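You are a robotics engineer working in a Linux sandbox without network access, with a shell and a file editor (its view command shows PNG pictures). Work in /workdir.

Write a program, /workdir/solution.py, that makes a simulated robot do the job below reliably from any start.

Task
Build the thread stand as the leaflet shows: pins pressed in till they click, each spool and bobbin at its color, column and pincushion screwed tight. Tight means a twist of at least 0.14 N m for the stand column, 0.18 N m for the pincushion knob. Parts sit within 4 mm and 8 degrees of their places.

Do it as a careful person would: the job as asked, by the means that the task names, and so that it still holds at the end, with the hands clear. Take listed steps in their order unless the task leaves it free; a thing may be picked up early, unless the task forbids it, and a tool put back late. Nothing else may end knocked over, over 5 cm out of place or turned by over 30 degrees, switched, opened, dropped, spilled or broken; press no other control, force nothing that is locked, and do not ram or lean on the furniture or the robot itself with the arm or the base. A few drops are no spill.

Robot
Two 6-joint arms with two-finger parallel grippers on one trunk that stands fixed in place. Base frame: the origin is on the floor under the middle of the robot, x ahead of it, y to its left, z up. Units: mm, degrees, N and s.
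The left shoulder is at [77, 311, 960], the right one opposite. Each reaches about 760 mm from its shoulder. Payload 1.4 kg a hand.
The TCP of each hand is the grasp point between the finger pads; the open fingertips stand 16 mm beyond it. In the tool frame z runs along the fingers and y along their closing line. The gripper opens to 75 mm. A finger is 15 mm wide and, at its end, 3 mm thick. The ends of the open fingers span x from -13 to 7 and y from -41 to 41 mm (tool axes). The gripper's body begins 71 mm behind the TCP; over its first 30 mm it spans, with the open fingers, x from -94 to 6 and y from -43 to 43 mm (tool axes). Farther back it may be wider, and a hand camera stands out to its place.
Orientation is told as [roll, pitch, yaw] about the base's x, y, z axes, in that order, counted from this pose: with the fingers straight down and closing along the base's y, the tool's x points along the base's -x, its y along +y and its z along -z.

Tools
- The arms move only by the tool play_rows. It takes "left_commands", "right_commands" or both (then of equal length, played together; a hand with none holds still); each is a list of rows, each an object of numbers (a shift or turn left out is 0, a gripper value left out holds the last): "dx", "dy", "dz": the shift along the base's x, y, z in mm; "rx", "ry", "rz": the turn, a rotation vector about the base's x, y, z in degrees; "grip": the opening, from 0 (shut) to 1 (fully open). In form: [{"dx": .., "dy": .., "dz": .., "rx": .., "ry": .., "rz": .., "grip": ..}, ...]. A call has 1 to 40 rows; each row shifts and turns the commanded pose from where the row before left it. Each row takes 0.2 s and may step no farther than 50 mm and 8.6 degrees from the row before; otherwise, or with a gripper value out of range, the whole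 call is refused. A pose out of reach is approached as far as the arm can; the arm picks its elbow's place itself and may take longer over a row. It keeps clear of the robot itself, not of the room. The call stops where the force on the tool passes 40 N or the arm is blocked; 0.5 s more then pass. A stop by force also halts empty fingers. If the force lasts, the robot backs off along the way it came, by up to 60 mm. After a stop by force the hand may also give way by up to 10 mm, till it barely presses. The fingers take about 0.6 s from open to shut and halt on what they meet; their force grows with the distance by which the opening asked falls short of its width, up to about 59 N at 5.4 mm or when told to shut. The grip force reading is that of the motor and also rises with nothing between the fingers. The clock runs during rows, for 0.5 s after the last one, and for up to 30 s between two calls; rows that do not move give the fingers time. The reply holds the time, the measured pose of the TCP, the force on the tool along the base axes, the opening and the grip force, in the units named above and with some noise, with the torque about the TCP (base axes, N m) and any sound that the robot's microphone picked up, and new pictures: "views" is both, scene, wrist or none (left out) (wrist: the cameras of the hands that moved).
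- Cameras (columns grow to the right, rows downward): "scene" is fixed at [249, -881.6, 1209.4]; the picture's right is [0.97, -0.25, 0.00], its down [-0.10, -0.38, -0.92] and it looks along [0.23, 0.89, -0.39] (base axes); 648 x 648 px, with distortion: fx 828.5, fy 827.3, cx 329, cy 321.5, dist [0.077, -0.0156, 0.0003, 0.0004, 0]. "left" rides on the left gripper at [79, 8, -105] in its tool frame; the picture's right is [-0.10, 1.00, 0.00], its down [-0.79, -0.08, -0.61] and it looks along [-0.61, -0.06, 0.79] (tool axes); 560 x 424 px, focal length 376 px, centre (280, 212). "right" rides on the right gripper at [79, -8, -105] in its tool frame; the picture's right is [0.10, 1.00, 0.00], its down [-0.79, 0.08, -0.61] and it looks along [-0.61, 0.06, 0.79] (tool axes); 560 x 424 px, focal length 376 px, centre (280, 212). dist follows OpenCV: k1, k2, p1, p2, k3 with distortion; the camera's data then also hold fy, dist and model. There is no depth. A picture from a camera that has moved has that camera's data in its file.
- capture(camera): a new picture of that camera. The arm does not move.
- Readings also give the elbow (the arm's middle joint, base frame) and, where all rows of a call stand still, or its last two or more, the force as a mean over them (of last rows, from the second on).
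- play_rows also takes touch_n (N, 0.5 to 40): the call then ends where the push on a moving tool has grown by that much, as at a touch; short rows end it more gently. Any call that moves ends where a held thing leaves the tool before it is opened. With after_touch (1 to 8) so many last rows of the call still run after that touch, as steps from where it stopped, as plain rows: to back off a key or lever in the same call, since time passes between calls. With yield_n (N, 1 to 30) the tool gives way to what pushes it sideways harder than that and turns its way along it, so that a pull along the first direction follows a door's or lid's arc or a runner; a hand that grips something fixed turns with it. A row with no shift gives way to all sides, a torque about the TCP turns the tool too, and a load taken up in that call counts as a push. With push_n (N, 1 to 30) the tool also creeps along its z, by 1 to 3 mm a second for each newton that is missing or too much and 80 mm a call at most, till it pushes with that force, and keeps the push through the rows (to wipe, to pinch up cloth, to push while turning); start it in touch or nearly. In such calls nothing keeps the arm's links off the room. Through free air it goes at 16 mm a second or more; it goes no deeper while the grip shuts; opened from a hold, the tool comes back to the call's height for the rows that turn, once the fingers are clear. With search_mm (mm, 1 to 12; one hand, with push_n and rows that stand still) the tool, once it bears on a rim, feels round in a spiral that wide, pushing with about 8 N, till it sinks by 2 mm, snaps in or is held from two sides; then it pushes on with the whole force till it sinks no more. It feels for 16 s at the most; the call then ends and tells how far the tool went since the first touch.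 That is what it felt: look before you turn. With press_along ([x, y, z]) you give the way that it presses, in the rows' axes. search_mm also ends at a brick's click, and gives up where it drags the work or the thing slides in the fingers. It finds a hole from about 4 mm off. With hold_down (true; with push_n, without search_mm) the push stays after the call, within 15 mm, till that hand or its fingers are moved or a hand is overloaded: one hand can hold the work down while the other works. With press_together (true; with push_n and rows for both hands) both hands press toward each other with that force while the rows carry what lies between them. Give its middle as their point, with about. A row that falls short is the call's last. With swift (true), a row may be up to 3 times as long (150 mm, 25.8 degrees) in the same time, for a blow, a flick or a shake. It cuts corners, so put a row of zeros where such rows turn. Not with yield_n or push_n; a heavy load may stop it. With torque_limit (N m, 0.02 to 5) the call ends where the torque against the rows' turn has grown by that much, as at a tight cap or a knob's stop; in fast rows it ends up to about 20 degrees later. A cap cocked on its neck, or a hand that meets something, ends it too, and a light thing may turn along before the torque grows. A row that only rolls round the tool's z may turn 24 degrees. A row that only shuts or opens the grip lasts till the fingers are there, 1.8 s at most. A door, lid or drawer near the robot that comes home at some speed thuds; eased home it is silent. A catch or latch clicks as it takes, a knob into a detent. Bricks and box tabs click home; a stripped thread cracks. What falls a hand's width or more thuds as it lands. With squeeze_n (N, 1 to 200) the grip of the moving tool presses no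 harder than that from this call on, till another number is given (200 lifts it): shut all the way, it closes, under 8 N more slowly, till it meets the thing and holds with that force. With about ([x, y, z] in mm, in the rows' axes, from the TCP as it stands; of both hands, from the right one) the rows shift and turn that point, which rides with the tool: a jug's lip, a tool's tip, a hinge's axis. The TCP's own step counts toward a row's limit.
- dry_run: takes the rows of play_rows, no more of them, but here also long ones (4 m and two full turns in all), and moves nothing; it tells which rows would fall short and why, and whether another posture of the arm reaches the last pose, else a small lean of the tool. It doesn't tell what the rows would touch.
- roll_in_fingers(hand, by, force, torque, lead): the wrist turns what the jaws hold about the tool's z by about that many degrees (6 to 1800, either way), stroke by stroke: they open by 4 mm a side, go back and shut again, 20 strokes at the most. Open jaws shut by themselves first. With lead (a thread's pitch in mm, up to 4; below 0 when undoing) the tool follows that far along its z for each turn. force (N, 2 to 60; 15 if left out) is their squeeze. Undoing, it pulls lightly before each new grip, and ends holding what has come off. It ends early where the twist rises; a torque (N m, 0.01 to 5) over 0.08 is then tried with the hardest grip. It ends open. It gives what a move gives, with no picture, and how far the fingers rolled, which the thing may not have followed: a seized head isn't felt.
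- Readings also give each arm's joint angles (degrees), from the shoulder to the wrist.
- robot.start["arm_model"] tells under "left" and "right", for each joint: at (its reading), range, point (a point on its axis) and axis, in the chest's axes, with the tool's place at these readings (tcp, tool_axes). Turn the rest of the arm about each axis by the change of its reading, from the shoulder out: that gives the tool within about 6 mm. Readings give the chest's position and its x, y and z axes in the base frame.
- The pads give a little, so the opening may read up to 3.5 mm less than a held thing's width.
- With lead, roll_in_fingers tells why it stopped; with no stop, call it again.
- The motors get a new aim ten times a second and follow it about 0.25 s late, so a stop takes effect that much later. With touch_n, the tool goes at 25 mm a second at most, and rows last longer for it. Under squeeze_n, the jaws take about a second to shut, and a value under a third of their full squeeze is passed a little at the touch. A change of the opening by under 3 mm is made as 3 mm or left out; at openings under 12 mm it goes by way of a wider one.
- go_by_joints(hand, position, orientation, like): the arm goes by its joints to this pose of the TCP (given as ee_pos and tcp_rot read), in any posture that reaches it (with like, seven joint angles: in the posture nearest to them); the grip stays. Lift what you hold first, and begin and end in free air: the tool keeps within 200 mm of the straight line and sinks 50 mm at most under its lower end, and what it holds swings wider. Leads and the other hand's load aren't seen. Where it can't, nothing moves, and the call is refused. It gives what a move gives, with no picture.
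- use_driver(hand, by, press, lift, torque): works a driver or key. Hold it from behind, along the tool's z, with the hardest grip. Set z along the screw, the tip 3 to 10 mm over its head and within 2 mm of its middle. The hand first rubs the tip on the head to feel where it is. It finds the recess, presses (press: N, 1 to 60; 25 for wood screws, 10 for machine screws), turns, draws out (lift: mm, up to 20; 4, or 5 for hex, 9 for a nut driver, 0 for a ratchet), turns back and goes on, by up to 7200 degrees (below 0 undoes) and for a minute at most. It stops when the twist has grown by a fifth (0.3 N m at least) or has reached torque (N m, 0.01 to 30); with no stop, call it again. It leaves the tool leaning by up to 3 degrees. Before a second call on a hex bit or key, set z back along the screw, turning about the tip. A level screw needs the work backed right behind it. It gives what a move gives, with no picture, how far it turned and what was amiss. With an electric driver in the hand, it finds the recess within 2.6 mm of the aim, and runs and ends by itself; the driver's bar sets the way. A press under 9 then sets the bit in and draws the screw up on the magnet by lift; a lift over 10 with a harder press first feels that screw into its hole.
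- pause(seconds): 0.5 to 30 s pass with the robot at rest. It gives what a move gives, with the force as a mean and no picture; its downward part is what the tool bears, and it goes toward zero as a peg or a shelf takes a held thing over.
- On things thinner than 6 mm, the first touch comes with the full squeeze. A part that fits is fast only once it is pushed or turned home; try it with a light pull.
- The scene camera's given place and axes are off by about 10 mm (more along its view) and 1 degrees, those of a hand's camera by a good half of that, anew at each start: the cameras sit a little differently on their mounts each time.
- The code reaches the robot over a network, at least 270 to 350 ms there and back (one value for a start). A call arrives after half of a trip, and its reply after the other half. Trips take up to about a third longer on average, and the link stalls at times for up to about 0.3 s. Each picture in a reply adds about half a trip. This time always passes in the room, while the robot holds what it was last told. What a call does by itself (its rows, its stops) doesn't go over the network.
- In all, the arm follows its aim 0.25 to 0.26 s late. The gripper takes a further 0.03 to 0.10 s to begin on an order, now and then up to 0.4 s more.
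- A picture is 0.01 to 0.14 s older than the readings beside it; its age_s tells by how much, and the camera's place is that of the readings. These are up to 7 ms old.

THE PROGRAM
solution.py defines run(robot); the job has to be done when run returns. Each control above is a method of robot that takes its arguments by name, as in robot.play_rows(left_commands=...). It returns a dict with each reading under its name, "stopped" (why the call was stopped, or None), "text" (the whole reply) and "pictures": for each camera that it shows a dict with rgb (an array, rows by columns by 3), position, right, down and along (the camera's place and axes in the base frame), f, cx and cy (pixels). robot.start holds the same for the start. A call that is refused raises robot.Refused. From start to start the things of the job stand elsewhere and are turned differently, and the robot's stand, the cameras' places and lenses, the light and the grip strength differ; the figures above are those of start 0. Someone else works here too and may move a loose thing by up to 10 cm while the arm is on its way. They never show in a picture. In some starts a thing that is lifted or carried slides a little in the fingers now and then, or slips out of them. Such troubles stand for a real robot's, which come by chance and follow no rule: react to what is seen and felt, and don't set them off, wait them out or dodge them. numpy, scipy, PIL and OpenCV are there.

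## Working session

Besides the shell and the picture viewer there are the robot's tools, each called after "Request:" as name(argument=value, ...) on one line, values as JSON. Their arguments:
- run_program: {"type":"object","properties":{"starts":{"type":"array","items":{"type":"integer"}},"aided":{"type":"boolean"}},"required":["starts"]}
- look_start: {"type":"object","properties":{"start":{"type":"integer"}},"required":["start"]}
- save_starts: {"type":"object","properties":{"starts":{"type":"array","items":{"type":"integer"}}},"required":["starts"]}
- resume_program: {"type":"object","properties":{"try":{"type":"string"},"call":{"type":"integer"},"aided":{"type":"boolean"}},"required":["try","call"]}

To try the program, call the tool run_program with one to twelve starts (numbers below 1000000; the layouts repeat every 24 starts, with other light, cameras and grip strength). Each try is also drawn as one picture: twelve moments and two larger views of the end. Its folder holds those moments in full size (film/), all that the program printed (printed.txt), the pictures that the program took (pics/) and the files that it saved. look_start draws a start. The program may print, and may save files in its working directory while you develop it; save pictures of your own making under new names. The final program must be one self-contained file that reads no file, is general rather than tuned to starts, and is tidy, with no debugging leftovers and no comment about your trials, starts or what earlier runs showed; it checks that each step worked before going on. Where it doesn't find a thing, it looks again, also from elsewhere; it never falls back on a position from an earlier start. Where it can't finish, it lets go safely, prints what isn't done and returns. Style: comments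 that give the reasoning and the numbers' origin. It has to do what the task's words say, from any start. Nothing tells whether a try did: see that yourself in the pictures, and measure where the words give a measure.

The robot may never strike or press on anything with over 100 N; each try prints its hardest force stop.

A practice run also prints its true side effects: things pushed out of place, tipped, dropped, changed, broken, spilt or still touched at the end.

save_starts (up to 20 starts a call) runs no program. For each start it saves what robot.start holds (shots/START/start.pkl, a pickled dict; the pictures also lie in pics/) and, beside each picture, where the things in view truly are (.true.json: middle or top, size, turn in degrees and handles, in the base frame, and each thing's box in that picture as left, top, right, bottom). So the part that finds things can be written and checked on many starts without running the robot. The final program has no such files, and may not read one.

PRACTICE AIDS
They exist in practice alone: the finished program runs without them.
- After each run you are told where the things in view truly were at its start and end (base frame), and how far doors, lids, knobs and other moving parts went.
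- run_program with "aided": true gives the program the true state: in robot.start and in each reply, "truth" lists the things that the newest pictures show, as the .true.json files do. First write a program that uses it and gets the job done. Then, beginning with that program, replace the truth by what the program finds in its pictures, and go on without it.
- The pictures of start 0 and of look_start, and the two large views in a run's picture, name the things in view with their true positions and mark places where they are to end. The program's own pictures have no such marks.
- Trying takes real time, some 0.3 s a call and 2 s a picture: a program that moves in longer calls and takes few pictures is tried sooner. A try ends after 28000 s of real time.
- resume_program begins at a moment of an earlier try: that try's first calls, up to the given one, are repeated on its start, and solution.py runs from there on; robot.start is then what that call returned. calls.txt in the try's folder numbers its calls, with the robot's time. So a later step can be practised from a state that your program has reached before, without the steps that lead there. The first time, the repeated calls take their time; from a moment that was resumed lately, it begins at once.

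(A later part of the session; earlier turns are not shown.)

```bash
cd /workdir; cat src/90_build.py
```

```text
# ---------------------------------------------------------------------------
# Building the stand
# ---------------------------------------------------------------------------

# The leaflet's steps. The pins may go into their holes in any order.
PIN_SEATS = [Seat(PIN, SITES[name], 760.5, 772.1) for name in COLOURS]
SPOOL_SEATS = [Seat(SPOOLS[name], SITES[name], 772.1, 835.5) for name in COLOURS]
BOBBIN_SEATS = [Seat(BOBBINS[name], SITES[name], 817.1, 835.5) for name in COLOURS]
STEPS = [[Seat(COLUMN, CENTRE, 772, 785)], PIN_SEATS, *([seat] for seat in SPOOL_SEATS + BOBBIN_SEATS),
         [Seat(THIMBLE, SITES["peg"], 771.5, 785.5)], [Seat(DISH, CENTRE, 867, 881.3)],
         [Seat(CUSHION, CENTRE, 870.5, 881.3)]]
# These parts go in only a few mm by their weight; so much shows that they have. For the others it is 4.5.
SHORT_ENTRIES = {PIN: 1.5, COLUMN: 3.0, CUSHION: 2.5}
# A rim is felt for down to 7 mm below where it should be, and farther with a pin, which may have tipped unseen.
DEEPEST_FEEL = {PIN: 12}
# The task's tolerance for a part's place.
TOLERANCE = 4.0
# The twist that is aimed at, over what free turning reads: about twice what the task
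# asks for, since the reading is reckoned from the motors.
TWISTS = {COLUMN: 0.30, CUSHION: 0.35}
# Where a part is tried next if it bears on a rim, along and across the camera's sight (mm). Holes take
# their parts from about 1.4 mm off, and the distance is what is least sure. Each round starts
# afresh, since the touches of the last one may have shifted the part in the fingers.
ROUNDS = [[(0, 0), (0, 0), (1.7, 0), (-1.7, 0)], [(0, 0), (0, 1.5), (0, -1.5)], [(0, 0), (3.2, 0), (-3.2, 0)]]
# A pin's foot is this far below the rim when it is home, and this far where its catch begins.
PIN_HOME, PIN_CATCH = 11.6, 7.6
# The fingers' ends can take the 7 mm of a pin that stand out over its bobbin.
TIP_GRASPS = [Grasp(PIN, lean * DEG, 74, 13) for lean in range(-12, 43, 6)]


class Builder(Hands):
    def __init__(self, robot):
        super().__init__(robot)
        # The parts on the base by their seats, and the seats whose parts are fully home.
        self.mounted, self.done = {}, set()
        # Where the base stood when it was last found handy, and the troubles since the last pick.
        self.handy, self.setbacks = None, 0
        # The pins that had to be pressed by their tips, once for each time, and what could not be made sure of.
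        self.pressed, self.doubts = [], set()
        self.refused = robot.Refused

    def draw_base_near(self):
        """Slide the base, by its stud or its column, to where both hands can work on it from above."""
        if self.handy is not None and apart(self.handy, self.table.base.p) < 25:
            return
        self.find_base()
        shift = self.planner.nearer_base() - self.table.base.p
        handle = max(self.table.fitted(), key=lambda part: (part.shape is COLUMN, part.shape is STUD))

        def cost(hold):
            p, R = hold.grasp.hand(hold.thing)
            q = hold.arm.joints_for(p + shift, R)
            return np.inf if q is None else hold.cost + strain(q) + abs(hold.grasp.lean)

        holds = [self.planner.hold(arm, grasp, handle)
                 for arm in self.arms for grasp in grasps_of(handle.shape) if norm(shift) > 25]
        hold = min(filter(None, holds), key=cost, default=None)
        if hold and cost(hold) < np.inf:
            self.slide_base(hold, shift)
            self.find_base()
        self.handy = self.table.base.p.copy()

    def take_handle(self, hold):
        """Grip the base by its stud or its column. Returns the hand's pose."""
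        arm, grasp, handle, self.grasp = hold.arm, hold.grasp, hold.thing, hold.grasp
        arm.grip(grasp.opening)
        self.sight_base(self.go(arm, arm.joints_for(*grasp.hand(handle, hold.rise))))
        if apart(self.table.base.p, handle.p) > 10:
            raise Trouble("the base is not where it was")
        p, R = grasp.hand(Thing(handle.shape, at_height(self.table.base.p, handle.p[2]), handle.R))
        arm.line(p, R, 25)
        arm.settle(p, R, within=1.4, point=grasp.pad, tries=6)
        self.close(arm, grasp, handle.shape)
        return p, R

    def slide_base(self, hold, shift):
        arm, (p, R) = hold.arm, self.take_handle(hold)
        try:
            arm.line(p + shift, R, 40, free=False)
        finally:
            self.table.move_base(at_height(arm.pose()[0] - p, 0), 0)
            self.let_go(arm, 45)

    def turn_base(self, by):
        """Turn the base by its column: clockwise, so that the thread can only get tighter."""
        while by > 10 * DEG:
            hold, sweep = self.planner.stroke(next(part for part in self.table.fitted() if part.shape is COLUMN))
            if sweep < 20 * DEG:
                return
            arm, pose, step = hold.arm, self.take_handle(hold), min(by, sweep)
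            try:
                self.swing_round(arm, pose, self.table.base.p, np.linspace(0, -step, int(step / (5 * DEG)) + 2))
                self.table.move_base(CENTRE, -step)
            finally:
                self.let_go(arm, 45)
            self.sight_base(arm.view())
            by -= step

    # -- Fitting a part

    def aim(self, arm, seat, R, carried=False):
        """Look at the held part and the base. Returns the hand's pose that puts the one on the other's seat."""
        view = arm.view()
        held = self.sight_held(view, carried)
        # Making up for more would take the hand out of the room that was planned for it.
        if angle(R @ held.axis, UP) > 8 * DEG:
            raise Trouble(f"the {seat.shape.name} has tipped in the fingers")
        return hand_for(held, R, seat.on(self.sight_base(view)))

    def depth(self, arm, seat, p, R):
        """How far the held part's foot is below the rim that it is to pass, if this pose would seat it."""
        above = arm.held.carried(*arm.pose()).at(0) - arm.held.carried(p, R).at(0)
        return seat.entry - seat.foot - above[2]

    def sink_and_aim(self, arm, seat, p, R, depth):
        arm.sink(depth - self.depth(arm, seat, p, R), 3.5)
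        return self.aim(arm, seat, R)

    def bearing_aim(self, arm, seat, p, R):
        """The held part rests on the rim. If it seems to be below that, it is nearer along the camera's sight."""
        depth, sight = self.depth(arm, seat, p, R), arm.held.at(0) - arm.lens()[0]
        if abs(depth) > DEEPEST_FEEL.get(seat.shape, 7) - 1:
            raise Trouble(f"the {seat.shape.name} does not come down where it should")
        held = arm.held.carried(sight * depth / (arm.pose()[1] @ sight)[2], np.eye(3))
        foot = held.at(0)
        # A pin whose foot is that far off has swung about the pads.
        tipped = swing(held.axis * [1, 0, 1], (self.grasp.pad - foot) * [1, 0, 1])
        if seat.shape is PIN and norm(turn_of(tipped)) > 4 * DEG:
            held = held.relative(foot, np.eye(3)).carried(foot, tipped)
        arm.held, self.gripped, self.felt = held, held, True
        return self.aim(arm, seat, R)

    def feel_rim(self, arm, seat, p, R):
        """Set the part down beside its hole. That touch tells its distance, which a picture hardly does."""
        travel, things = seat.entry - seat.foot, self.table.fitted()
        beside = max((p + travel * UP + side * R[:, 1] for side in (-7.5, 7.5)),
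                     key=lambda p: self.table.elbow_room(p, R, arm.opening, things, 25))
        self.hover(arm, beside, R, arm.held.at(0), gap=9, within=1.4, tries=4)
        p, R = self.bearing_aim(arm, seat, *self.sink_and_aim(arm, seat, p, R, DEEPEST_FEEL.get(seat.shape, 7)))
        arm.rise(6)
        return p, R

    def insert(self, hold, seat):
        """Bring the held part into its hole or onto its spike, as far as it goes."""
        arm = hold.arm
        hold, R, view = self.carry(hold)
        if apart(seat.on(self.sight_base(view)).p, hold.thing.p) > 10:
            raise Trouble("the base is not where it was")
        enough = SHORT_ENTRIES.get(seat.shape, 4.5)
        for offsets in ROUNDS:
            self.felt = False
            p, R = self.aim(arm, seat, R, carried=True)
            if seat.shape in (*SHORT_ENTRIES, *FREEDOMS):
                p, R = self.feel_rim(arm, seat, p, R)
            for along, sideways in offsets:
                offset = (seat.entry - seat.foot) * UP + along * unit(at_height(-R[:, 0], 0)) + sideways * R[:, 1]
                for _ in range(4):
                    if not self.hover(arm, p + offset, R, arm.held.at(0)):
                        break
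                    p, R = self.aim(arm, seat, R)
                p, R = self.sink_and_aim(arm, seat, p, R, max(enough, 3) + 3)
                if self.depth(arm, seat, p, R) > enough:
                    if self.lower(arm, seat, p, R):
                        return
                    if seat.shape is PIN:
                        arm.rise(6 + max(self.depth(arm, seat, p, R), 0))
                        break
                    (p, R), self.felt = self.aim(arm, seat, R, carried=True), False
                if not self.felt:
                    p, R = self.bearing_aim(arm, seat, p, R)
                arm.rise(6)
        raise Trouble(f"the {seat.shape.name} does not go into its place")

    def lower(self, arm, seat, p, R):
        """Take a part that seems started the rest of its way down. Returns whether it truly was."""
        if seat.shape is PIN:
            # Beyond 24 N the pin slides through the fingers. Their very ends can only start it.
            return self.press(arm, arm.held.at(0), self.depth(arm, seat, p, R), 9 if self.grasp.pad[2] else 24)
        if arm.pose()[0][2] - p[2] > 12:
            arm.line(p + 3 * UP, R, 25, free=False)
        arm.sink(arm.pose()[0][2] - p[2] + 1, 3 if seat.shape in TWISTS else 2)
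        return self.felt or self.depth(arm, seat, *self.aim(arm, seat, R)) > 7

    def press(self, arm, foot, depth, most):
        """Press a pin straight down from a depth, harder and harder, till it clicks. Returns whether it is in its hole.

        There it goes almost freely as far as its catch. The arm gives by about 0.18 mm for
        each newton, which the joints read as way gone, and it may be stopped as blocked.
        """
        (p, R), deepest, inside = arm.pose(), depth, False
        with contextlib.suppress(Trouble):
            for force in range(3, most + 1, 3):
                # An aim far below a pin that sticks would swing the wrist forward and tip the pin.
                way = min(deepest + 5, PIN_HOME) - depth
                if arm.clicked or (q := arm.joints_for(p - way * UP, R, spare=5 * DEG)) is None:
                    break
                arm.follow([q + arm.press_lead(q, -force * UP)], free=False)
                here, turned = arm.pose()
                gone = here + turned @ foot - p - R @ foot
                deepest = max(deepest, depth - gone[2] - 0.18 * force)
                # Pressed hard on the rim, a pin creeps through the fingers or skids off.
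                inside = deepest > (5 if force < 12 else 6)
                if norm(gone[:2]) > 5 + 0.15 * force or force >= 9 and not inside:
                    break
        arm.relax()
        # One that seems all the way home without a click has slid instead.
        return arm.clicked or inside and deepest < PIN_HOME - 0.5

    def press_anew(self, seat, height, grasps):
        """Take a pin that stands some mm too high by one of these grasps, and press it. Returns whether it clicked."""
        raised = Seat(PIN, seat.site, seat.foot + height, seat.entry)
        holds = [self.planner.seated(arm, grasp, raised) for arm in self.arms for grasp in grasps]
        hold = min(filter(None, holds), key=lambda hold: hold.cost + hold.grasp.cost, default=None)
        if hold is None:
            raise Trouble("a pin that stands too high is out of reach")
        arm, grasp, self.grasp = hold.arm, hold.grasp, hold.grasp
        self.planner.failed.append(grasp.hand(hold.thing))
        arm.grip(grasp.opening)
        view = self.go(arm, arm.joints_for(*grasp.hand(hold.thing, hold.rise)))
        p, R = grasp.hand(Thing(PIN, raised.on(self.sight_base(view)).p, hold.thing.R))
        arm.line(p, R, 25)
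        arm.settle(p, R, within=1.4, point=grasp.pad, tries=6)
        arm.clicked = False
        self.close(arm, grasp, PIN)
        self.press(arm, grasp.part(PIN).at(0), PIN_HOME - height, 24)
        self.let_go(arm, hold.rise)
        return arm.clicked

    def press_home(self, seat):
        """Press a started pin, each time from another side, till it clicks."""
        grasps = [grasp for grasp in grasps_of(PIN) if not grasp.pad[2]]
        if not any(self.press_anew(seat, PIN_HOME - PIN_CATCH, grasps) for _ in range(3)):
            self.doubts.add("the click of a pin that was pressed three times")

    def mount(self, hold, seat):
        """Bring the held part as far home as it goes, and let go of it."""
        arm = hold.arm
        arm.clicked = False
        try:
            self.insert(hold, seat)
        except Trouble:
            # A part that slips out right over its seat may well have landed on it.
            if not self.has_dropped(arm) or apart(arm.held.carried(*arm.pose()).p, hold.thing.p) > 10:
                raise
            arm.clicked = False
        self.mounted[seat] = seat.part()
        self.table.base.shape.parts.append(self.mounted[seat])
        if seat.shape is PIN and arm.clicked:
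            self.done.add(seat)
        self.let_go(arm, hold.rise)
        return arm.view()

    def unmount(self, seat):
        self.table.base.shape.parts.remove(self.mounted.pop(seat))
        self.done.discard(seat)

    def lift_off(self, seat, height):
        """Take a part that has stuck on its way down off its spike again."""
        holds = [self.planner.seated(arm, grasp, seat) for arm in self.arms for grasp in grasps_of(seat.shape)]
        if hold := min(filter(None, holds), key=lambda hold: hold.cost + hold.grasp.cost, default=None):
            hold.thing.p[2] += height
            try:
                self.pick(hold, hold.thing, [])
            finally:
                if hold.arm.held:
                    self.unmount(seat)

    # -- Checking

    def off_seat(self, seat, view):
        """A part on the base as a picture shows it, from the middle of its seat; None if it does not show it."""
        base = self.sight_base(view)
        target = seat.on(base)
        others = [base] + [part.carried(base.p, base.R) for part in base.shape.parts if part is not self.mounted[seat]]
        if seat.shape is PIN and seat not in self.done:
            # Until it has clicked, it stands about 4 mm high and may lean by 6 degrees.
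            pin = target.relative(target.at(0), np.eye(3))
            tried = [pin.carried(target.at(4), turn(np.array([a, b, 0]) * DEG))
                     for a, b in itertools.product(range(-6, 7, 2), repeat=2)]
        else:
            tried = [target.carried(height * UP, np.eye(3)) for height in np.arange(-1, seat.entry - seat.foot + 2)]
        start = max(tried, key=lambda thing: view.agreement(thing.outline(view, others)))
        seen = fit(start, [view], (0.4, 0.4, 1), (2, 2, 1), others=others, pivot=start.at(0))
        # The thimble mirrors the wood, so the bare peg could pass for it.
        if seat.shape is THIMBLE:
            peg = next(part for part in others if part.shape is PEG)
            if fit(peg, [view], (0.4, 0.4, 0.4), (0.2, 0.2, 1), others=others).support > 0.5:
                return None
        return seen.relative(target.p, np.eye(3)) if seen.support > 0.42 and seen.evidence > 15 else None

    def pin_rise(self, seat, sleeve, views):
        """How far a pin has come up, from the length of its tip above a spool or bobbin in all pictures together."""
        rises = np.arange(-2, 9)
        # The tip may be a pixel off, mainly to the sides, since it has play in the bore.
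        scores, play = np.zeros(len(rises)), np.array(list(itertools.product((-1, 0, 1), (-0.5, 0, 0.5))))
        for view in views:
            with contextlib.suppress(Trouble):
                base, seen = self.sight_base(view), self.off_seat(sleeve, view)
                if seen is None:
                    continue
                others = [part.carried(base.p, base.R) for part in base.shape.parts if apart(part.p, seat.site) > 1]
                seen = seen.carried(sleeve.on(base).p, np.eye(3))
                for index, rise in enumerate(rises):
                    pin = Thing(PIN, seen.at(seat.foot + rise + PIN.height / 2 - sleeve.foot), seen.R)
                    outline = pin.outline(view, others)
                    tip = outline[0][:, 2] > seen.at(seen.shape.height)[2]
                    scores[index] += view.match([column[tip] for column in outline], play).sum(0).max()
        return rises[scores.argmax()]

    def check(self, seat, views, limit=np.inf):
        """How far over its seat a part is. It is looked at from several sides before it counts
        as lost, or as higher than the limit."""
        views, place, heights = list(views), seat.on(self.table.base).p, []
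        arm = views[-1].arm if views else self.nearest_arm(place)
        for index in range(len(views) + 3):
            if index == len(views):
                views.append(self.go(arm, self.planner.viewpoint(arm, place, views, 200)))
            with contextlib.suppress(Trouble):
                if part := self.off_seat(seat, views[index]):
                    heights.append(part.p[2])
                    if part.p[2] < limit:
                        break
        if heights:
            return min(heights)
        self.find_base()
        if apart(seat.on(self.table.base).p, place) > 15:
            return self.check(seat, [], limit)
        self.unmount(seat)
        self.table.mislay(seat.shape, place)
        raise Trouble(f"the {seat.shape.name} is not in its place")

    # -- Threads

    def swing_round(self, arm, pose, axis_point, angles, push=0.0, **options):
        """Turn the hand from a pose about an upright axis, through these angles, pressing down."""
        p, R = pose
        goals = [arm.joints_for(axis_point + rot_z(a) @ (p - axis_point), rot_z(a) @ R, spare=5 * DEG) for a in angles]
        if any(q is None for q in goals):
            raise Trouble(f"the {arm.side} arm cannot turn that far")
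        arm.follow([q + arm.press_lead(q, -push * UP) for q in goals], free=False, **options)
        return -arm.reply[arm.side + "_torque"][2] * np.sign(angles[-1] - angles[0])

    def screw(self, seat):
        """Turn a started part down, stroke by stroke, and tighten it."""
        part = seat.on(self.table.base).carried(4 * UP, np.eye(3))
        hold, sweep = self.planner.stroke(part)
        if hold is None:
            raise Trouble(f"no hand can turn the {seat.shape.name}")
        arm, grasp, self.grasp = hold.arm, hold.grasp, hold.grasp
        arm.grip(grasp.opening)
        view = self.go(arm, arm.joints_for(*grasp.hand(hold.thing, hold.rise)))
        # What the twist reads while the thread runs free; the joints' friction alone gives about this.
        middle, free = part.p, [0.07]
        # The threads take about four turns.
        for _ in range(int(10 * 360 * DEG / sweep)):
            seen = self.off_seat(seat, view)
            if seen is None or apart(middle, self.table.base.p) > 20:
                raise Trouble(f"the {seat.shape.name} is not where it was")
            height = max(seen.p[2], 0)
            middle = seat.on(self.table.base).p + height * UP
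            pose = grasp.hand(Thing(seat.shape, middle, hold.thing.R))
            if norm(pose[0] - arm.pose()[0]) > 3:
                arm.line(*pose, 35)
                arm.settle(*pose, within=2.2, point=grasp.pad, tries=4)
            self.close(arm, grasp, seat.shape)
            # The fingers have drawn the part between them.
            p, R = arm.pose()
            middle = middle - R[:, 1] * ((middle - p) @ R[:, 1])
            turned = self.turn_down(arm, middle, sweep, sweep if height > 3 else 33 * DEG, free, TWISTS[seat.shape])
            if turned is None:
                self.let_go(arm, 45)
                return arm.view()
            arm.relax()
            arm.grip(grasp.opening)
            self.swing_round(arm, grasp.hand(Thing(seat.shape, middle, hold.thing.R)), middle,
                             np.linspace(-turned, 0, int(turned / (7.5 * DEG)) + 2), views="wrist")
            view = arm.view()
        raise Trouble(f"the {seat.shape.name} does not get tight")

    def turn_down(self, arm, middle, sweep, piece, free, tight):
        """One clockwise stroke, in pieces. Returns its angle, or None once the twist has grown by `tight`.

        The base is held only by its friction on the table, so the hand presses down:
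        lightly while the thread runs free, and hard for the last degrees.
        """
        pose, turned = arm.pose(), 0.0
        while turned < sweep - 1e-6:
            step = min(sweep - turned, piece)
            angles = np.linspace(turned, turned + step, int(step / (7 * DEG)) + 2)[1:]
            twist, turned = self.swing_round(arm, pose, middle, -angles, 4), angles[-1]
            if twist < np.median(free) + 0.13:
                free.append(twist)
                continue
            for turned in turned + np.arange(12) * 1.5 * DEG:
                twist = self.swing_round(arm, pose, middle, -turned + np.array([1, 0.5, 0]) * DEG, 12)
                if twist > np.median(free) + tight:
                    return None
        return turned

    # -- The job

    def fetch(self, seats):
        """Get a part for one of some seats into a hand. Returns the hold in which it is to end,
        and the seat, which is None if it has to be set down first."""
        for arm in self.arms:
            if arm.held:
                # After trouble a new grasp may do better. A pin would topple, so it is kept longer.
                grasp = self.grasp.as_seen(arm.held)
                ends = [(hold, seat) for seat in seats if (hold := self.planner.seated(arm, grasp, seat))]
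                if ends and self.setbacks < (5 if arm.held.shape is PIN else 3):
                    return min(ends, key=lambda end: end[0].cost)
                self.put_aside(arm)
                if self.setbacks >= 3:
                    # The fault may lie with what the part is to go onto.
                    self.audit()
        self.draw_base_near()
        for may_turn in (True, False):
            thing, views = self.find(seats[0].shape)
            by, pick, put, seat = self.planner.plan(thing, seats, may_turn)
            if not by:
                break
            self.turn_base(by)
        self.setbacks = 0
        self.pick(pick, thing, views)
        return put, seat

    def advance(self, seats):
        """One move of a part toward one of some seats, and all that it then takes to get it home."""
        seat, views = next((seat for seat in seats if seat in self.mounted), None), []
        if seat is None:
            hold, seat = self.fetch(seats)
            if seat is None:
                return self.put(hold)
            views = [self.mount(hold, seat)]
        if seat.shape in (PIN, *TWISTS) and seat not in self.done:
            self.check(seat, views)
            if seat.shape is PIN:
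                self.press_home(seat)
            views = [] if seat.shape is PIN else [self.screw(seat)]
        # A pin's top is too faint against the column to tell its height; the click has done that.
        limit = np.inf if seat.shape is PIN else TOLERANCE
        if (height := self.check(seat, views, limit)) > limit:
            if seat.shape not in TWISTS:
                self.lift_off(seat, height)
            raise Trouble(f"the {seat.shape.name} stayed {height:.0f} mm short of its place")
        self.done.add(seat)

    def persist(self, step, *arguments, tries=4):
        """Do a step; after trouble, get the hands clear and try it anew."""
        for _ in range(tries):
            try:
                if self.planner:
                    self.recover()
                return step(*arguments)
            # A picture that shows nothing of use can leave a fit with nothing to work on.
            except (Trouble, self.refused, ValueError, IndexError) as trouble:
                print("Trouble:", trouble)
                self.setbacks += 1
        raise Trouble("too much went wrong")

    def build(self, steps):
        for seats in steps:
            # A part may be set down twice on its way.
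            for _ in range(5 * len(seats)):
                if free := [seat for seat in seats if seat not in self.done]:
                    self.persist(self.advance, free, tries=10)
            if not self.done.issuperset(seats):
                raise Trouble(f"the {seats[0].shape.name} did not get to its place")

    def audit(self):
        """Look the stand over. The column and the pins are mostly hidden by now, but other parts stand on them."""
        middle = at_height(self.table.base.p, 825)
        views = [view for arm in self.arms for view in self.look_at(arm, middle, 2, 270)]
        for seat in [seat for seat in self.mounted if seat.shape not in (PIN, COLUMN)]:
            self.check(seat, views)
        # A jolt can lift a pin out of its catch. Its tip is measured to within a millimetre or two.
        for seat, spool, bobbin in zip(PIN_SEATS, SPOOL_SEATS, BOBBIN_SEATS):
            sleeve = bobbin if bobbin in self.mounted else spool
            rise = self.pin_rise(seat, sleeve, views) if sleeve in self.mounted else 0
            if rise > 1 and self.pressed.count(seat) < 2:
                self.pressed.append(seat)
                self.press_anew(seat, max(rise, 3), TIP_GRASPS)
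                raise Trouble(f"a pin had come up by {rise} mm")
            if rise > 2:
                self.doubts.add(f"the height of the pin under the {spool.shape.name}")

    def finish(self):
        """Leave the hands empty and clear of everything."""
        for arm in self.arms:
            if arm.held:
                self.put_aside(arm)
            arm.grip(FULL_OPENING)
            self.park(arm)


def run(robot):
    builder = Builder(robot)
    try:
        builder.persist(builder.survey)
        # The stand is first looked over before the thimble and the dish are in the way.
        for steps in (STEPS[:-3], STEPS, STEPS):
            builder.build(steps)
            try:
                builder.persist(builder.audit, tries=6)
            except Trouble:
                builder.doubts.add("a look over the whole stand")
            if all(builder.done.issuperset(seats) for seats in STEPS):
                break
    except Trouble as trouble:
        print("Giving up:", trouble)
    try:
        builder.persist(builder.finish)
    except Trouble:
        builder.doubts.add("clearing the hands away")
    missing = [seat.shape.name for seats in STEPS for seat in seats if seat not in builder.done]
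    missing += sorted(builder.doubts)
    print("Not done: " + ", ".join(missing) if missing else "The thread stand is built.")
```

```bash
cd /workdir; cat src/85_handle.py
```

```text
# ---------------------------------------------------------------------------
# Handling: picking up, carrying, setting down
# ---------------------------------------------------------------------------

# The fingers' squeeze (N; 200 lifts the limit). Plastic parts need little, while the
# smooth thimble would swing between the pads.
SQUEEZES, LIGHT_SQUEEZE = {PIN: 200, COLUMN: 200, CUSHION: 200, STUD: 200, THIMBLE: 35}, 18
# How far a picture may shift (mm) and turn (degrees) a held part from where it was gripped: across the
# camera's sight, sideways and along it. A pin is too thin to show its distance or its lean along the
# sight, and the thimble mirrors the fingers, so these are left as they were picked up.
FREEDOMS = {PIN: ((1, 0.5, 0.05), (1, 0.1, 1)), THIMBLE: ((1, 0.05, 0.05), (0.1, 0.1, 0.1))}
USUAL_FREEDOM = ((1.2, 0.6, 1), (2, 2, 2))


def hand_for(held, R, target, rise=0.0):
    """The pose, turned as little as can be from R, that brings a held part to a target."""
    R = swing(R @ held.axis, target.axis) @ R
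    return target.p + rise * UP - R @ held.p, R


class Hands(Eyes):
    def __init__(self, robot):
        super().__init__(robot)
        # The grasp in use, how the part sat in it when that was last known well, and whether by touch.
        self.grasp, self.gripped, self.felt = None, None, False
        # Where the hand last found nothing to pick up.
        self.missed = None

    def hover(self, arm, p, R, point, gap=6, within=0.7, tries=10):
        """Bring a point of the hand a gap short of a pose, on the way that the shoulder alone
        would take it down. Returns whether the hand had to move."""
        slopes = jacobian(arm.q)
        down = unit(slopes[:3, 1] + cross(slopes[3:, 1], R @ point))
        p = p + gap * down / down[2]
        off = arm.settle(p, R, within, point, loose=down, tries=0)
        if off < 1.25 * within:
            return False
        if off > 3:
            arm.line(p, R, 25, free=False)
        arm.settle(p, R, within, point, loose=down, tries=tries)
        return True

    def reach(self, hold, thing, views=()):
        """Lower the open fingers round a thing, checking on the way that it is still there."""
        arm, grasp = hold.arm, hold.grasp
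        arm.grip(grasp.opening)
        views = [view for view in views if view.arm is arm]
        views.append(self.go(arm, arm.joints_for(*grasp.hand(hold.thing, hold.rise))))
        spun = hold.thing
        for rise in (7, 0):
            if self.refit(spun, views[-1:]).support > 0.35:
                spun = self.refit(spun, views)
            # A thing that was missed before and then found in the same place is only hard to see from here.
            elif self.missed is None or apart(self.missed, thing.p) > 4:
                self.missed = thing.p.copy()
                raise Trouble(f"the {thing.shape.name} is not where it was")
            if rise:
                arm.line(*grasp.hand(spun, rise), 50, views="wrist")
                views.append(arm.view())
        if thing.shape is PIN and abs(thing.axis[2]) < 0.5:
            # A lying pin is caught only by fingers that touch the ground.
            self.hover(arm, *grasp.hand(spun), grasp.pad, within=1.4)
            arm.sink(10, 1.5)
        else:
            arm.line(*grasp.hand(spun), 20)
            arm.settle(*grasp.hand(spun), within=1.6, point=grasp.pad, tries=6)
        return spun

    def close(self, arm, grasp, shape):
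        arm.grip(0, squeeze_n=SQUEEZES.get(shape, LIGHT_SQUEEZE))
        # The pads give by up to 3.5 mm.
        if not max(grasp.width - 4.5, 0.8) < arm.opening < grasp.width + 2.5:
            arm.grip(grasp.opening)
            raise Trouble(f"the fingers did not close on the {shape.name}")

    def pick(self, hold, thing, views):
        arm, grasp = hold.arm, hold.grasp
        self.planner.failed.append(grasp.hand(hold.thing))
        spun = self.reach(hold, thing, views)
        held = spun.relative(*arm.pose())
        self.close(arm, grasp, thing.shape)
        self.planner.failed, self.missed = [], None
        # Closing centres the part between the pads and squares it with them.
        planned = grasp.part(thing.shape)
        held.p[1] = planned.p[1]
        held.R = swing(held.axis, held.axis * [1, 0, 1]) @ held.R
        arm.held, self.gripped, self.grasp, self.felt = held, held, grasp, False
        self.table.take(thing)
        p, R = arm.pose()
        arm.line(p + hold.rise * UP, R, 35, free=False, views="wrist")
        self.sight_held(arm.view(), carried=True)

    def has_dropped(self, arm):
        return arm.opening < max(self.grasp.width - 6, 0.8)

    def sight_held(self, view, carried=False):
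        """Bring the held part's pose in the tool frame up to date with a picture, and return it.

        One picture tells little of its distance, so that stays near what was known before.
        After a carry, or if it fits badly, it may have slid down or tipped.
        """
        arm, (p, R) = view.arm, view.tool
        guess, pivot = self.gripped.carried(p, R), p + R @ self.grasp.pad
        if self.has_dropped(arm):
            raise Trouble(f"the {guess.shape.name} has slipped out of the fingers")
        shifts, turns = FREEDOMS.get(guess.shape, USUAL_FREEDOM)
        if self.felt:
            # A touch has told the distance, and a pin's height too: in a picture the hole's edge passes for its foot.
            shifts = (0.05 if guess.shape is PIN else shifts[0], shifts[1], 0.05)
        sight = unit(guess.at(0) - view.eye)
        upward = unit(cross(R[:, 1], sight))
        frame = np.c_[upward, cross(sight, upward), sight]
        others = [part for part in self.table.fitted() if apart(part.p, guess.at(0)) > 20]

        def fitted(thing, start=None):
            return fit(thing, [view], shifts, turns, (6, 4, 3, 2), frame, others,
                       thing.at(0) if self.felt else pivot, start)

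        def best_of(things, margin):
            """The fit so far, unless another beats it by a margin and shows more than a scrap of the outline."""
            return max([seen, *(thing for thing in map(fitted, things) if thing.evidence > 15)],
                       key=lambda thing: thing.support + margin * (thing is seen))

        def slid(thing):
            """The thing slid to where its foot's outline fits clearly better, if there is such a place."""
            outline, slides = thing.outline(view, others), np.outer(np.arange(-28, 21) / 2, UP)
            foot = (outline[0] - thing.at(0)) @ thing.axis < 4
            pixels = view.project(thing.at(0) + slides) - view.project(thing.at(0))
            scores = view.match([column[foot] for column in outline], pixels).sum(0) / max(foot.sum(), 1)
            clearly = scores.max() > max(0.35, scores[26:31].max() + 0.2)
            return thing.carried(slides[scores.argmax()], np.eye(3)) if clearly else thing

        seen = steady = fitted(guess, arm.held.carried(p, R))
        if carried and (lower := slid(steady)) is not steady:
            seen = best_of([lower], -0.05)
        # The thimble's outline is too faint to tell more; the fingers' opening shows that it is there.
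        distinct = guess.shape is not THIMBLE
        if distinct and seen.support < (0.35 if guess.shape is PIN else 0.5):
            # It swings freely about the line between the pads, and rocks a little across it.
            tipped = [slid(guess.relative(pivot, np.eye(3)).carried(pivot, turn(R @ [rock, tilt, 0] * DEG)))
                      for tilt in range(-42, 43, 6) for rock in (-6, -3, 0, 3, 6)]
            tipped.sort(key=lambda thing: -view.agreement(thing.outline(view, others)))
            seen = best_of(tipped[:8], 0.15)
        if seen.support > 0.3:
            arm.held = seen.relative(p, R)
            if seen is not steady:
                self.gripped, self.felt = arm.held, False
        elif carried and distinct and steady.in_sight > 12:
            raise Trouble(f"the {guess.shape.name} does not show between the fingers")
        return arm.held

    def carry(self, hold):
        """Bring the held part over its destination. Returns the hand's turn there and its picture."""
        arm = hold.arm
        planned = self.grasp.part(arm.held.shape)
        if norm(arm.held.p - planned.p) > 4 or angle(arm.held.axis, planned.axis) > 4 * DEG:
            hold = self.planner.hold(arm, self.grasp.as_seen(arm.held), hold.thing, hold.rise)
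            if hold is None:
                raise Trouble(f"the {arm.held.shape.name} sits too badly in the fingers")
        p, R = hand_for(arm.held, hold.grasp.hand(hold.thing)[1], hold.thing, hold.rise)
        return hold, R, self.go(arm, arm.joints_for(p, R, spare=3 * DEG))

    def let_go(self, arm, rise):
        arm.relax()
        arm.grip(self.grasp.opening)
        arm.held = None
        self.withdraw(arm, rise)

    def withdraw(self, arm, rise):
        """Go straight up as far as the arm reaches, and the rest by the shoulder."""
        (p, R), straight = arm.pose(), rise
        while straight > 5 and arm.joints_for(p + straight * UP, R, spare=3 * DEG) is None:
            straight -= 5
        if straight > 5:
            arm.line(p + straight * UP, R, 50, views="wrist")
        if straight < rise:
            arm.rise(rise - straight)

    def put(self, hold):
        """Set the held part down on bare ground."""
        arm, bare = hold.arm, self.table.bare
        # Something may have been moved there, so the place is not tried again unless this goes well.
        self.table.bare = bare & (cells_from(hold.thing.p) > 45)
        hold, R, view = self.carry(hold)
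        # A part that the picture does not show is still set down, by what was known of it.
        with contextlib.suppress(Trouble):
            self.sight_held(view, carried=True)
        held, rest = arm.held, hold.thing
        if self.has_dropped(arm):
            raise Trouble(f"the {held.shape.name} has slipped out of the fingers")
        arm.line(*hand_for(held, R, rest, 5), 35, free=False)
        arm.sink(held.carried(*arm.pose()).p[2] - rest.p[2] + 1.5, 2.5)
        left = held.carried(*arm.pose())
        # Less than this may be the part's own slide in the fingers.
        if left.p[2] > rest.p[2] + 15:
            raise Trouble(f"something is in the way of the {held.shape.name}")
        self.table.bare = bare
        # A part that leans on its rim rights itself.
        if left.axis[2] >= 0.7:
            left = resting(left.shape, left.at(0), self.table.grounds(left.p)[-1])
        self.table.loose.append(left)
        self.let_go(arm, hold.rise)

    def put_aside(self, arm):
        """Set the held part down in any way that the grasp allows. A pin that is stood up will topple.

        If it seems to sit so that nothing will do, it is taken to sit as it was meant to.
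        """
        thing = arm.held.carried(*arm.pose())
        tilts = (90 * DEG, 0) if thing.shape is PIN else (0, 90 * DEG)
        for grasp, tilt, place in itertools.product((self.grasp.as_seen(arm.held), self.grasp),
                                                    (*tilts, angle(thing.axis, UP)),
                                                    self.planner.free_places(arm, thing, 8)):
            holds = [self.planner.hold(arm, grasp, resting(thing.shape, place, place[2], tilt, bearing * DEG))
                     for bearing in range(0, 360 if tilt else 1, 45)]
            if any(holds):
                self.grasp = grasp
                arm.held = self.gripped = grasp.part(thing.shape)
                return self.put(min(filter(None, holds), key=lambda hold: hold.cost))
        raise Trouble(f"there is no room to set the {thing.shape.name} down")

    def recover(self):
        """After trouble: get the hands clear, and find out where things are."""
        for arm in self.arms:
            if arm.held and self.has_dropped(arm):
                self.table.mislay(arm.held.shape, arm.pose()[0])
                arm.held = None
            for _ in range(4):
                if self.planner.leeway(arm, arm.q, arm.opening, arm.held) < 10:
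                    (self.let_go if self.grasp and not arm.held else self.withdraw)(arm, 30)
        if self.base_lost:
            self.find_base()
```

```bash
cd /workdir/runs; grep -n "===== red bobbin" 046_start180/out.txt; awk '/===== red bobbin/{f=1} f' 046_start180/out.txt | head -90 | cut -c1-190
```

```text
513:1392 c579 p187 ===== red bobbin
553:1473 c613 p202 ===== red bobbin
561:1581 c641 p228 ===== red bobbin
566:1652 c659 p244 ===== red bobbin
570:1719 c675 p258 ===== red bobbin
575:1794 c693 p274 ===== red bobbin
580:1866 c711 p290 ===== red bobbin
585:1938 c729 p306 ===== red bobbin
590:2009 c747 p322 ===== red bobbin
595:2084 c765 p338 ===== red bobbin
1392 c579 p187 ===== red bobbin
1400 c581 p189 inspect red bobbin [457.6 324.9 765.7] -> red bobbin [457.8 321.9 765. ] t0 s0.77 e180 cpu1
1400 c581 p189 route  left lean18 d12 az3 c0.0 -> left lean18 d12 az-22 c1.6 [467.  139.1 822.9] t0 SEAT gap 7.0 cpu1
1407 c583 p190   refit 1 d [-1.7  1.1  0.7] s0.78 e103
1407 c583 p190   refit 3 d [-1.5  1.1  0.5] s0.78 e284
1409 c584 p191   refit 1 d [-0.9  0.1  0. ] s0.73 e104
1409 c584 p191   refit 4 d [-0.5  0.1 -0.3] s0.77 e390
1411 c585 p191   settle 0.9 in 0
1413 c586 p191   close 19.4 15.4
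1415 c587 p192   held d [-0.9  0.2 -0.8] turn [ 0.2  0.3 -0.1] s0.71 e64  w 19.4
1418 c588 p193   base [411.5 123.1 761.8] d [-0.8  1.3  0.3] yaw-0.2 s0.60 e196
1418 c588 p193   held d [-0.9  0.2 -0.8] turn [ 0.3  0.4 -0.1] s0.62 e56  w 19.4
1418 c588 p193   base [411.5 123.2 761.8] d [-0.   0.   0.3] yaw-0.0 s0.60 e196
1424 c591 p193   settle 0.5 in 2
1425 c592 p194   held d [-0.8  0.3 -0.8] turn [ 0.1  0.3 -0. ] s0.67 e60  w 19.4
1425 c592 p194   base [410.5 123.6 762.6] d [-1.   0.4  1.1] yaw-0.2 s0.60 e182
1427 c593 p194   settle 0.1 in 1
1428 c594 p195   held d [-0.9  0.2 -0.8] turn [ 0.4  0.4 -0.1] s0.66 e59  w 19.4
1428 c594 p195   base [410.7 123.4 762.3] d [ 0.3 -0.2  0.8] yaw+0.1 s0.60 e183
1436 c598 p195   sink 13.2: [ -4.7   1.5 -15.9] in 4 F [-0.3  0.1  0.3]
1437 c599 p196   held d [-1.   0.4 -0.6] turn [-0.2  0.3  0. ] s0.62 e55  w 19.4
1437 c599 p196   base [410.3 123.4 762.5] d [-0.4  0.   1. ] yaw-0.1 s0.60 e181
1437 c599 p196   depth 10.7 bel 825.5 true 824.0 t3
1448 c605 p196   sink 8.8: [-0.1  0.2 -7.2] in 6 F [-1.6  0.4  4. ]
1449 c606 p197   held d [-1.1  0.4 -0.5] turn [-0.5 -0.1  0.2] s0.57 e51  w 19.4
1449 c606 p197   base [409.9 123.6 762.6] d [-0.4  0.2  1.1] yaw-0.1 s0.56 e161
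1449 c606 p197   lowered True 18.0 bel 818.2 true 817.0 t3
1449 c606 p197 inserted red bobbin
1454 c609 p198   base [411.2 122.6 762.3] d [ 1.3 -1.   0.8] yaw+0.0 s0.59 e221
1454 c609 p198 height red bobbin None
1459 c610 p199   base [411.  122.8 762.1] d [-0.2  0.2  0.6] yaw+0.3 s0.57 e148
1459 c610 p199 height red bobbin None
1466 c611 p200   base [411.1 122.3 761.3] d [ 0.1 -0.6 -0.2] yaw+0.2 s0.64 e349
1466 c611 p200 height red bobbin None
1470 c612 p201   base [411.3 122.6 761.6] d [0.2 0.3 0.1] yaw+0.1 s0.60 e401
1470 c612 p201 height red bobbin None
1473 c613 p202   base [411.  123.9 761.3] d [-0.3  1.4 -0.2] yaw-0.1 s0.57 e389
1473 c613 p202 ! check the red bobbin is not in its place
1473 c613 p202 ! advance the red bobbin is not in its place
Trouble: the red bobbin is not in its place
1473 c613 p202 ===== red bobbin
1481 c615 p204 inspect red bobbin [464.8 140.5 777.3] -> None cpu1
1506 c621 p210 inspect red bobbin [797.5 237.1 760.6] -> None cpu1
1511 c623 p212 inspect red bobbin [799.1  41.5 760.3] -> None cpu0
1575 c639 p226 inspect red bobbin [762.5 234.5 761.2] -> None cpu0
1581 c641 p228 inspect red bobbin [755.2   8.3 761.9] -> None cpu0
1581 c641 p228 ! advance the red bobbin is nowhere to be seen
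Trouble: the red bobbin is nowhere to be seen
1581 c641 p228 ===== red bobbin
1646 c657 p242 inspect red bobbin [761.6 234.6 761.6] -> None cpu0
1652 c659 p244 inspect red bobbin [750.3  10.9 762.8] -> None cpu0
1652 c659 p244 ! advance the red bobbin is nowhere to be seen
Trouble: the red bobbin is nowhere to be seen
1652 c659 p244 ===== red bobbin
1719 c675 p258 inspect red bobbin [762.5 236.4 762.7] -> None cpu0
1719 c675 p258 ! advance the red bobbin is nowhere to be seen
Trouble: the red bobbin is nowhere to be seen
1719 c675 p258 ===== red bobbin
1788 c691 p272 inspect red bobbin [763.3 236.  762.3] -> None cpu0
1794 c693 p274 inspect red bobbin [757.3   7.7 760.4] -> None cpu0
1794 c693 p274 ! advance the red bobbin is nowhere to be seen
Trouble: the red bobbin is nowhere to be seen
1794 c693 p274 ===== red bobbin
1860 c709 p288 inspect red bobbin [764.5 229.4 762.8] -> None cpu0
1866 c711 p290 inspect red bobbin [757.9   8.8 759.5] -> None cpu0
1866 c711 p290 ! advance the red bobbin is nowhere to be seen
Trouble: the red bobbin is nowhere to be seen
1866 c711 p290 ===== red bobbin
1932 c727 p304 inspect red bobbin [761.8 236.2 762.7] -> None cpu0
1938 c729 p306 inspect red bobbin [752.2   9.8 763. ] -> None cpu0
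1938 c729 p306 ! advance the red bobbin is nowhere to be seen
Trouble: the red bobbin is nowhere to be seen
1938 c729 p306 ===== red bobbin
2004 c745 p320 inspect red bobbin [762.5 236.4 762. ] -> None cpu0
2009 c747 p322 inspect red bobbin [744.2   9.5 760.3] -> None cpu0
2009 c747 p322 ! advance the red bobbin is nowhere to be seen
Trouble: the red bobbin is nowhere to be seen
2009 c747 p322 ===== red bobbin
2078 c763 p336 inspect red bobbin [762.3 235.8 761.8] -> None cpu0
2084 c765 p338 inspect red bobbin [751.9   9.9 763.5] -> None cpu0
2084 c765 p338 ! advance the red bobbin is nowhere to be seen
Trouble: the red bobbin is nowhere to be seen
2084 c765 p338 ===== red bobbin
2149 c781 p352 inspect red bobbin [763.8 235.3 761.3] -> None cpu0
2163 c784 p354 inspect red bobbin [755.9  -0.9 762.5] -> None cpu0
2163 c784 p354 ! advance the red bobbin is nowhere to be seen
Trouble: the red bobbin is nowhere to be seen
Giving up: too much went wrong
Not done: red bobbin, yellow bobbin, green bobbin, blue bobbin, purple bobbin, thimble, dish, pincushion
2172 c787 p354 END real 2833 cpu 236
```

```bash
cd /workdir; cat src/80_look.py; cat dev/ov.py | head -60
```

```text
# ---------------------------------------------------------------------------
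# Looking
# ---------------------------------------------------------------------------

# Poses of the left hand (x, y, z, azimuth, tilt), mirrored for the right one. They pass well
# over the tallest loose part, and together they see that half of the table from all sides.
HOME = (270, 440, 975, 0, 0)
OVERVIEWS = [(280, 400, 980, -30, 15), (400, 400, 920, 60, 15), (400, 300, 980, 60, 15),
             (340, 300, 980, 30, 15), (460, 200, 920, -30, 15), (280, 200, 980, 30, 15),
             (280, 100, 980, 30, 15), (230, 100, 980, 0, 15)]
# The order of the search: what is easily told comes first and is not mistaken for the rest.
PARTS = [DISH, COLUMN, CUSHION, *SPOOLS.values(), *BOBBINS.values(), *[PIN] * len(COLOURS), THIMBLE]


def posture(arm, x, y, z, azimuth, tilt):
    return arm.joints_for(np.array([x, y * arm.sign, z], float),
                          tool_rotation(azimuth * arm.sign * DEG, tilt * DEG), spare=4 * DEG)


class Eyes:
    """Moves the hands' cameras about and keeps the table's model true."""

    def __init__(self, robot):
        self.arms = [Arm(robot, side) for side in ("left", "right")]
        self.table = self.planner = None
        self.base_lost = False

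    # -- Getting about. One arm works at a time, and the other waits at home.

    def travel(self, arm, goal, **options):
        if goal is None:
            raise Trouble(f"the {arm.side} arm does not reach that far")
        way = self.planner.way(arm, goal, arm.held) if self.planner else [arm.q, goal]
        arm.follow(paced(way, 170 if arm.held else 250), **options)

    def park(self, arm):
        if abs(arm.q - posture(arm, *HOME)).max() > 6 * DEG:
            self.travel(arm, posture(arm, *HOME))

    def go(self, arm, goal):
        """Bring an arm to a posture and return what it sees from there."""
        for other in self.arms:
            if other is not arm:
                self.park(other)
        self.travel(arm, goal, views="wrist")
        return arm.view()

    def nearest_arm(self, place):
        return min(self.arms, key=lambda arm: apart(arm.root, place))

    def look_at(self, arm, target, count, nearest=170):
        views = []
        for _ in range(count):
            views.append(self.go(arm, self.planner.viewpoint(arm, target, views, nearest)))
        return views

    def overview(self, arm):
        goals = [posture(arm, *pose) for pose in OVERVIEWS]
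        return [self.go(arm, goal) for goal in goals
                if goal is not None and (not self.planner or self.planner.leeway(arm, goal, arm.opening) > 22)]

    # -- The first survey

    def survey(self):
        """Calibrate the arms on the base, then map the table and the parts on it."""
        calibration, views = Calibration(self.arms), []
        self.table = self.planner = None
        for arm in self.arms:
            self.park(arm)
        for arm in self.arms:
            arm.grip(FULL_OPENING)
            seen = self.overview(arm)
            calibration.add_fingers(seen)
            views += seen
        calibration.solve()
        for view in views:
            view.place()
            calibration.add(view)
        for arm in self.arms * 3:
            if sum(view.arm is arm for view, *_ in calibration.sightings) < 6 or len(views) < 28:
                calibration.solve()
                views += self.circle_base(arm, calibration, views)
        # A sound fit leaves less than the noise that was allowed for.
        if len(calibration.sightings) < 10 or calibration.solve() > 2.5:
            raise Trouble("the arms could not be calibrated on the base")
        for view in views:
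            view.place()
        self.table = Table(calibration.base, views)
        self.planner = Planner(self.arms, self.table)
        self.list_parts(views)
        # The pins are too thin to be sure of from afar, and the hands are to work between them.
        pins = [thing.p for thing in self.table.loose if thing.shape is PIN]
        if pins:
            rack = np.median(pins, axis=0)
            self.list_parts(views + self.look_at(self.nearest_arm(rack), rack, 3, 270))

    def list_parts(self, views):
        self.table.loose = []
        for shape in dict.fromkeys(PARTS):
            count = PARTS.count(shape)
            self.table.loose += self.table.candidates(shape, views, count + 5, undisturbed=True)[:count]

    def circle_base(self, arm, calibration, views):
        """Six looks at the base in postures as unlike as can be, which tells the joints' errors apart."""
        rough = calibration.base or next(filter(None, map(spot_base, views)), None)
        if rough is None:
            raise Trouble("the base is nowhere to be seen")
        target, options = at_height(rough.p, BASE_TOP), []
        for distances in aims(arm, target, range(260, 460, 30), range(-45, 46, 15), (0, 15, 30, 45),
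                              (-45, -20, 0, 20, 45)):
            options += [(q, eye) for q, eye in distances if min(arm.pose_at(q)[0][2], eye[2] - 10) > 905][:1]
        used = [view.motors for view in views if view.arm is arm and norm(view.eye - target) < 470] + [arm.q]
        goals, seen = [], []
        for _ in range(min(6, len(options))):
            goals.append(max(options, key=lambda option: min(norm(option[0] - q) for q in used + goals)
                             / norm(option[1] - target))[0])
        while goals:
            seen.append(self.go(arm, goals.pop(int(np.argmin([norm(q - arm.q) for q in goals])))))
            calibration.add(seen[-1])
        return seen

    # -- Keeping track of the base and the parts

    def sight_base(self, view):
        """The base's pose as this very picture shows it, which the table's model then follows."""
        base, others = self.table.base, list(self.table.loose)
        if view.arm.held:
            others.append(view.arm.held.carried(*view.tool))
        others = [thing for thing in others if apart(thing.p, base.p) < 200]

        def fitted(guess):
            return fit(guess, [view], (4, 4, 1.5), (0.4, 0.4, 5), (6, 4, 3, 2), others=others)

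        def likeliest(yaws):
            turned = [Thing(base.shape, seen.p, rot_z(yaw * DEG) @ seen.R) for yaw in (0, *yaws)]
            best = max(turned, key=lambda thing: view.agreement(thing.outline(view, others)))
            return [best] * (best is not turned[0])

        seen = fitted(search(base, [view], (7, 7), others=others))
        # A tight thread may have taken it along a little. Turned by sixths, it differs only in its colours.
        seen = max([seen, *map(fitted, likeliest(range(-30, 31, 3)))], key=merit)
        tried = likeliest(range(60, 360, 60))
        if seen.support < 0.55:
            # It has been turned or moved.
            anywhere = [search(Thing(base.shape, rough.p, rot_z(yaw * DEG)), [view], (22, 22), others=others)
                        for rough in filter(None, (base, spot_base(view))) for yaw in range(0, 360, 8)]
            tried += sorted(anywhere, key=lambda thing: -thing.evidence)[:4]
        # It takes a good sight of the discs to tell that, which shows some 70 points of its outline.
        seen = max([seen] + [thing for thing in map(fitted, tried) if thing.evidence > 70], key=merit)
        # Where it was expected, a small piece of it will do.
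        self.base_lost = seen.support < 0.38 or seen.evidence < (20 if apart(seen.p, base.p) < 8 else 40)
        if self.base_lost:
            raise Trouble("the base is not where it was")
        self.table.base = Thing(base.shape, at_height(seen.p, base.p[2]), rot_z(math.atan2(*seen.R[1::-1, 0])))
        return seen

    def find_base(self):
        for arm, nearest in itertools.product(sorted(self.arms, key=lambda arm: not arm.held), (280, 380)):
            try:
                return self.sight_base(self.look_at(arm, at_height(self.table.base.p, BASE_TOP), 1, nearest)[0])
            except Trouble:
                continue
        raise Trouble("the base was lost from sight")

    def refit(self, thing, views):
        """A resting part after new looks at it; its support tells whether it is still there."""
        others = [other for other in self.table.things() if apart(other.p, thing.p) < 200
                  and (other.shape is not thing.shape or apart(other.p, thing.p) > 4)]
        start = search(thing, views, (6, 6), others=others)
        return fit(thing, views, (3, 3, 1), (0.7, 0.7, 4), others=others, start=start)

    def inspect(self, guess):
        """Look at a supposed part from two sides. Returns it, or None, and the pictures."""
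        table, shape = self.table, guess.shape
        if guess not in table.loose:
            table.loose.append(guess)
        views = self.look_at(self.nearest_arm(guess.p), guess.p, 2)
        table.loose.remove(guess)
        for index, neighbour in enumerate(table.loose):
            if apart(neighbour.p, guess.p) < 120 and (seen := self.refit(neighbour, views)).support > 0.55:
                table.loose[index] = seen if seen.evidence > 25 else neighbour
        thing = table.recognise(shape, {tilt for tilts, *_ in SIGNS[shape] for tilt in tilts}, guess.p, views)
        if thing is None or thing.support < least_support(thing) or thing.evidence < 25:
            return None, views
        # A part that nearly stands or lies flat on the ground does so exactly.
        tilt = angle(thing.axis, UP)
        flat = min(np.array(FLAT_TILTS.get(shape, (0, 90, 180))) * DEG, key=lambda flat: abs(flat - tilt))
        if (off := abs(tilt - flat)) < 12 * DEG:
            flat = 0.0 if shape.reversible and flat > 100 * DEG else flat
            rests = [resting(shape, thing.p, ground, flat, math.atan2(*thing.axis[1::-1]))
                     for ground in table.grounds(thing.p, shape, flat)]
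            rest = min(rests, key=lambda rest: abs(rest.p[2] - thing.p[2]))
            seen = self.refit(rest, views)
            if abs(rest.p[2] - thing.p[2]) < 6 and (off < 6 * DEG or seen.support > 0.85 * thing.support):
                thing = seen
        if not table.plausible(thing):
            return None, views
        table.loose.append(thing)
        return thing, views

    def find(self, shape):
        """A loose part of a shape and close pictures of it. If it is not where it was, the
        search goes round that place and then over the whole table."""
        known = sorted((thing for thing in self.table.loose if thing.shape is shape),
                       key=lambda thing: apart(thing.p, self.table.base.p))

        def guesses():
            for thing in known + [self.table.base]:
                yield from [thing] * (thing.shape is shape)
                yield from self.table.candidates(shape, self.look_at(self.nearest_arm(thing.p), thing.p, 4, 270))[:2]
            views = [view for arm in self.arms for view in self.overview(arm)]
            yield from self.table.candidates(shape, views, 10)[:5]

        for guess in guesses():
            thing, views = self.inspect(guess)
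            if thing:
                return thing, views
        raise Trouble(f"the {shape.name} is nowhere to be seen")
"""ov.py run 'ids' [cols size crop_mm]: logged views with the fits that were made in them"""
from off import *
def records(d):
    f=open(f'/workdir/runs/{d}/rec.pkl','rb'); o=[]
    while True:
        try: o.append(pickle.load(f))
        except EOFError: return o
ALLSHAPES={s.name:s for s in [STUD,PEG,COLUMN,PIN,THIMBLE,DISH,CUSHION,*SPOOLS.values(),*BOBBINS.values()]}
def unpack(k):
    if k is None: return None
    t=Thing(BaseShape([Thing(ALLSHAPES[n],p,np.eye(3)) for n,p in k[3]]) if k[0]=='base' else ALLSHAPES[k[0]],k[1],k[2]); t.support,t.evidence=k[4:]; return t
class Run:
    def __init__(s,d):
        s.d=glob.glob(f'/workdir/runs/{d}')[0].split('/')[-1]; s.R=records(s.d); s.files=sorted(glob.glob(f'/workdir/runs/{s.d}/pics/*.png'),key=lambda f:int(f.split('/')[-1].split('_')[0]))[3:]
        s.V={r[1]:r[2] for r in s.R if r[0]=='view'}
        class Rb: start=pickle.load(open('/workdir/shots/0/start.pkl','rb'))
        s.arms={h:Arm(Rb,h) for h in('left','right')}
        for v in s.V.values(): s.arms[v['side']].errors=v['errors']
    def view(s,n):
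        v=s.V[n]; a=s.arms[v['side']]; a.motors,a.command,a.opening,a.white=v['motors'],v['command'],v['opening'],v['white']; a.held=unpack(v['held'])
        w=View(a,dict(v['pic'],rgb=cv2.imread(s.files[n-1])[...,::-1].copy())); w.n=n; w.t=v['t']; w.truth=v['truth']; w.held=a.held; return w
    def fits(s,n): return {r[2]:unpack(r[3]) for r in s.R if r[0]=='fit' and r[1]==n}
    def table(s,call=None):
        S=[r[2] for r in s.R if r[0]=='state' and (call is None or r[1]<=call)][-1]; tb=Table.__new__(Table); tb.__dict__.update(pickle.load(open(f'/workdir/runs/{s.d}/maps.pkl','rb')))
        tb.inland=room_in(tb.top); tb.base,tb.loose=unpack(S['base']),[unpack(k) for k in S['loose']]; return tb
    def pic(s,n,size=400,crop=None):
        if n not in s.V: return cv2.resize(cv2.imread(s.files[n-1])[::-1,::-1,::-1],(size,size*424//560),interpolation=cv2.INTER_AREA)
        w=s.view(n); F=s.fits(n); T=list(F.values()); main=[t for k,t in F.items() if k!='base']
        c=(main[0].p if main else w.tool[0],crop) if crop else None
        if crop and 'held' in F: c=(F['held'].at(5),crop)
        im=draw(w,T,crop=c,size=size,others=main)[::-1,::-1].copy()
        if not crop: im=cv2.resize(im,(size,size*424//560),interpolation=cv2.INTER_AREA)
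        cv2.putText(im,f"{s.d[:3]}/{s.d.split('start')[1]} p{n} t{w.t:.0f}",(4,16),0,.5,(255,0,255),1); return im
if __name__=='__main__':
    A=sys.argv[1:]+[None]*3; r=Run(A[0]); grid([r.pic(n,int(A[3] or 400),A[4] and float(A[4])) for n in eval(A[1])],int(A[2] or 4))
```

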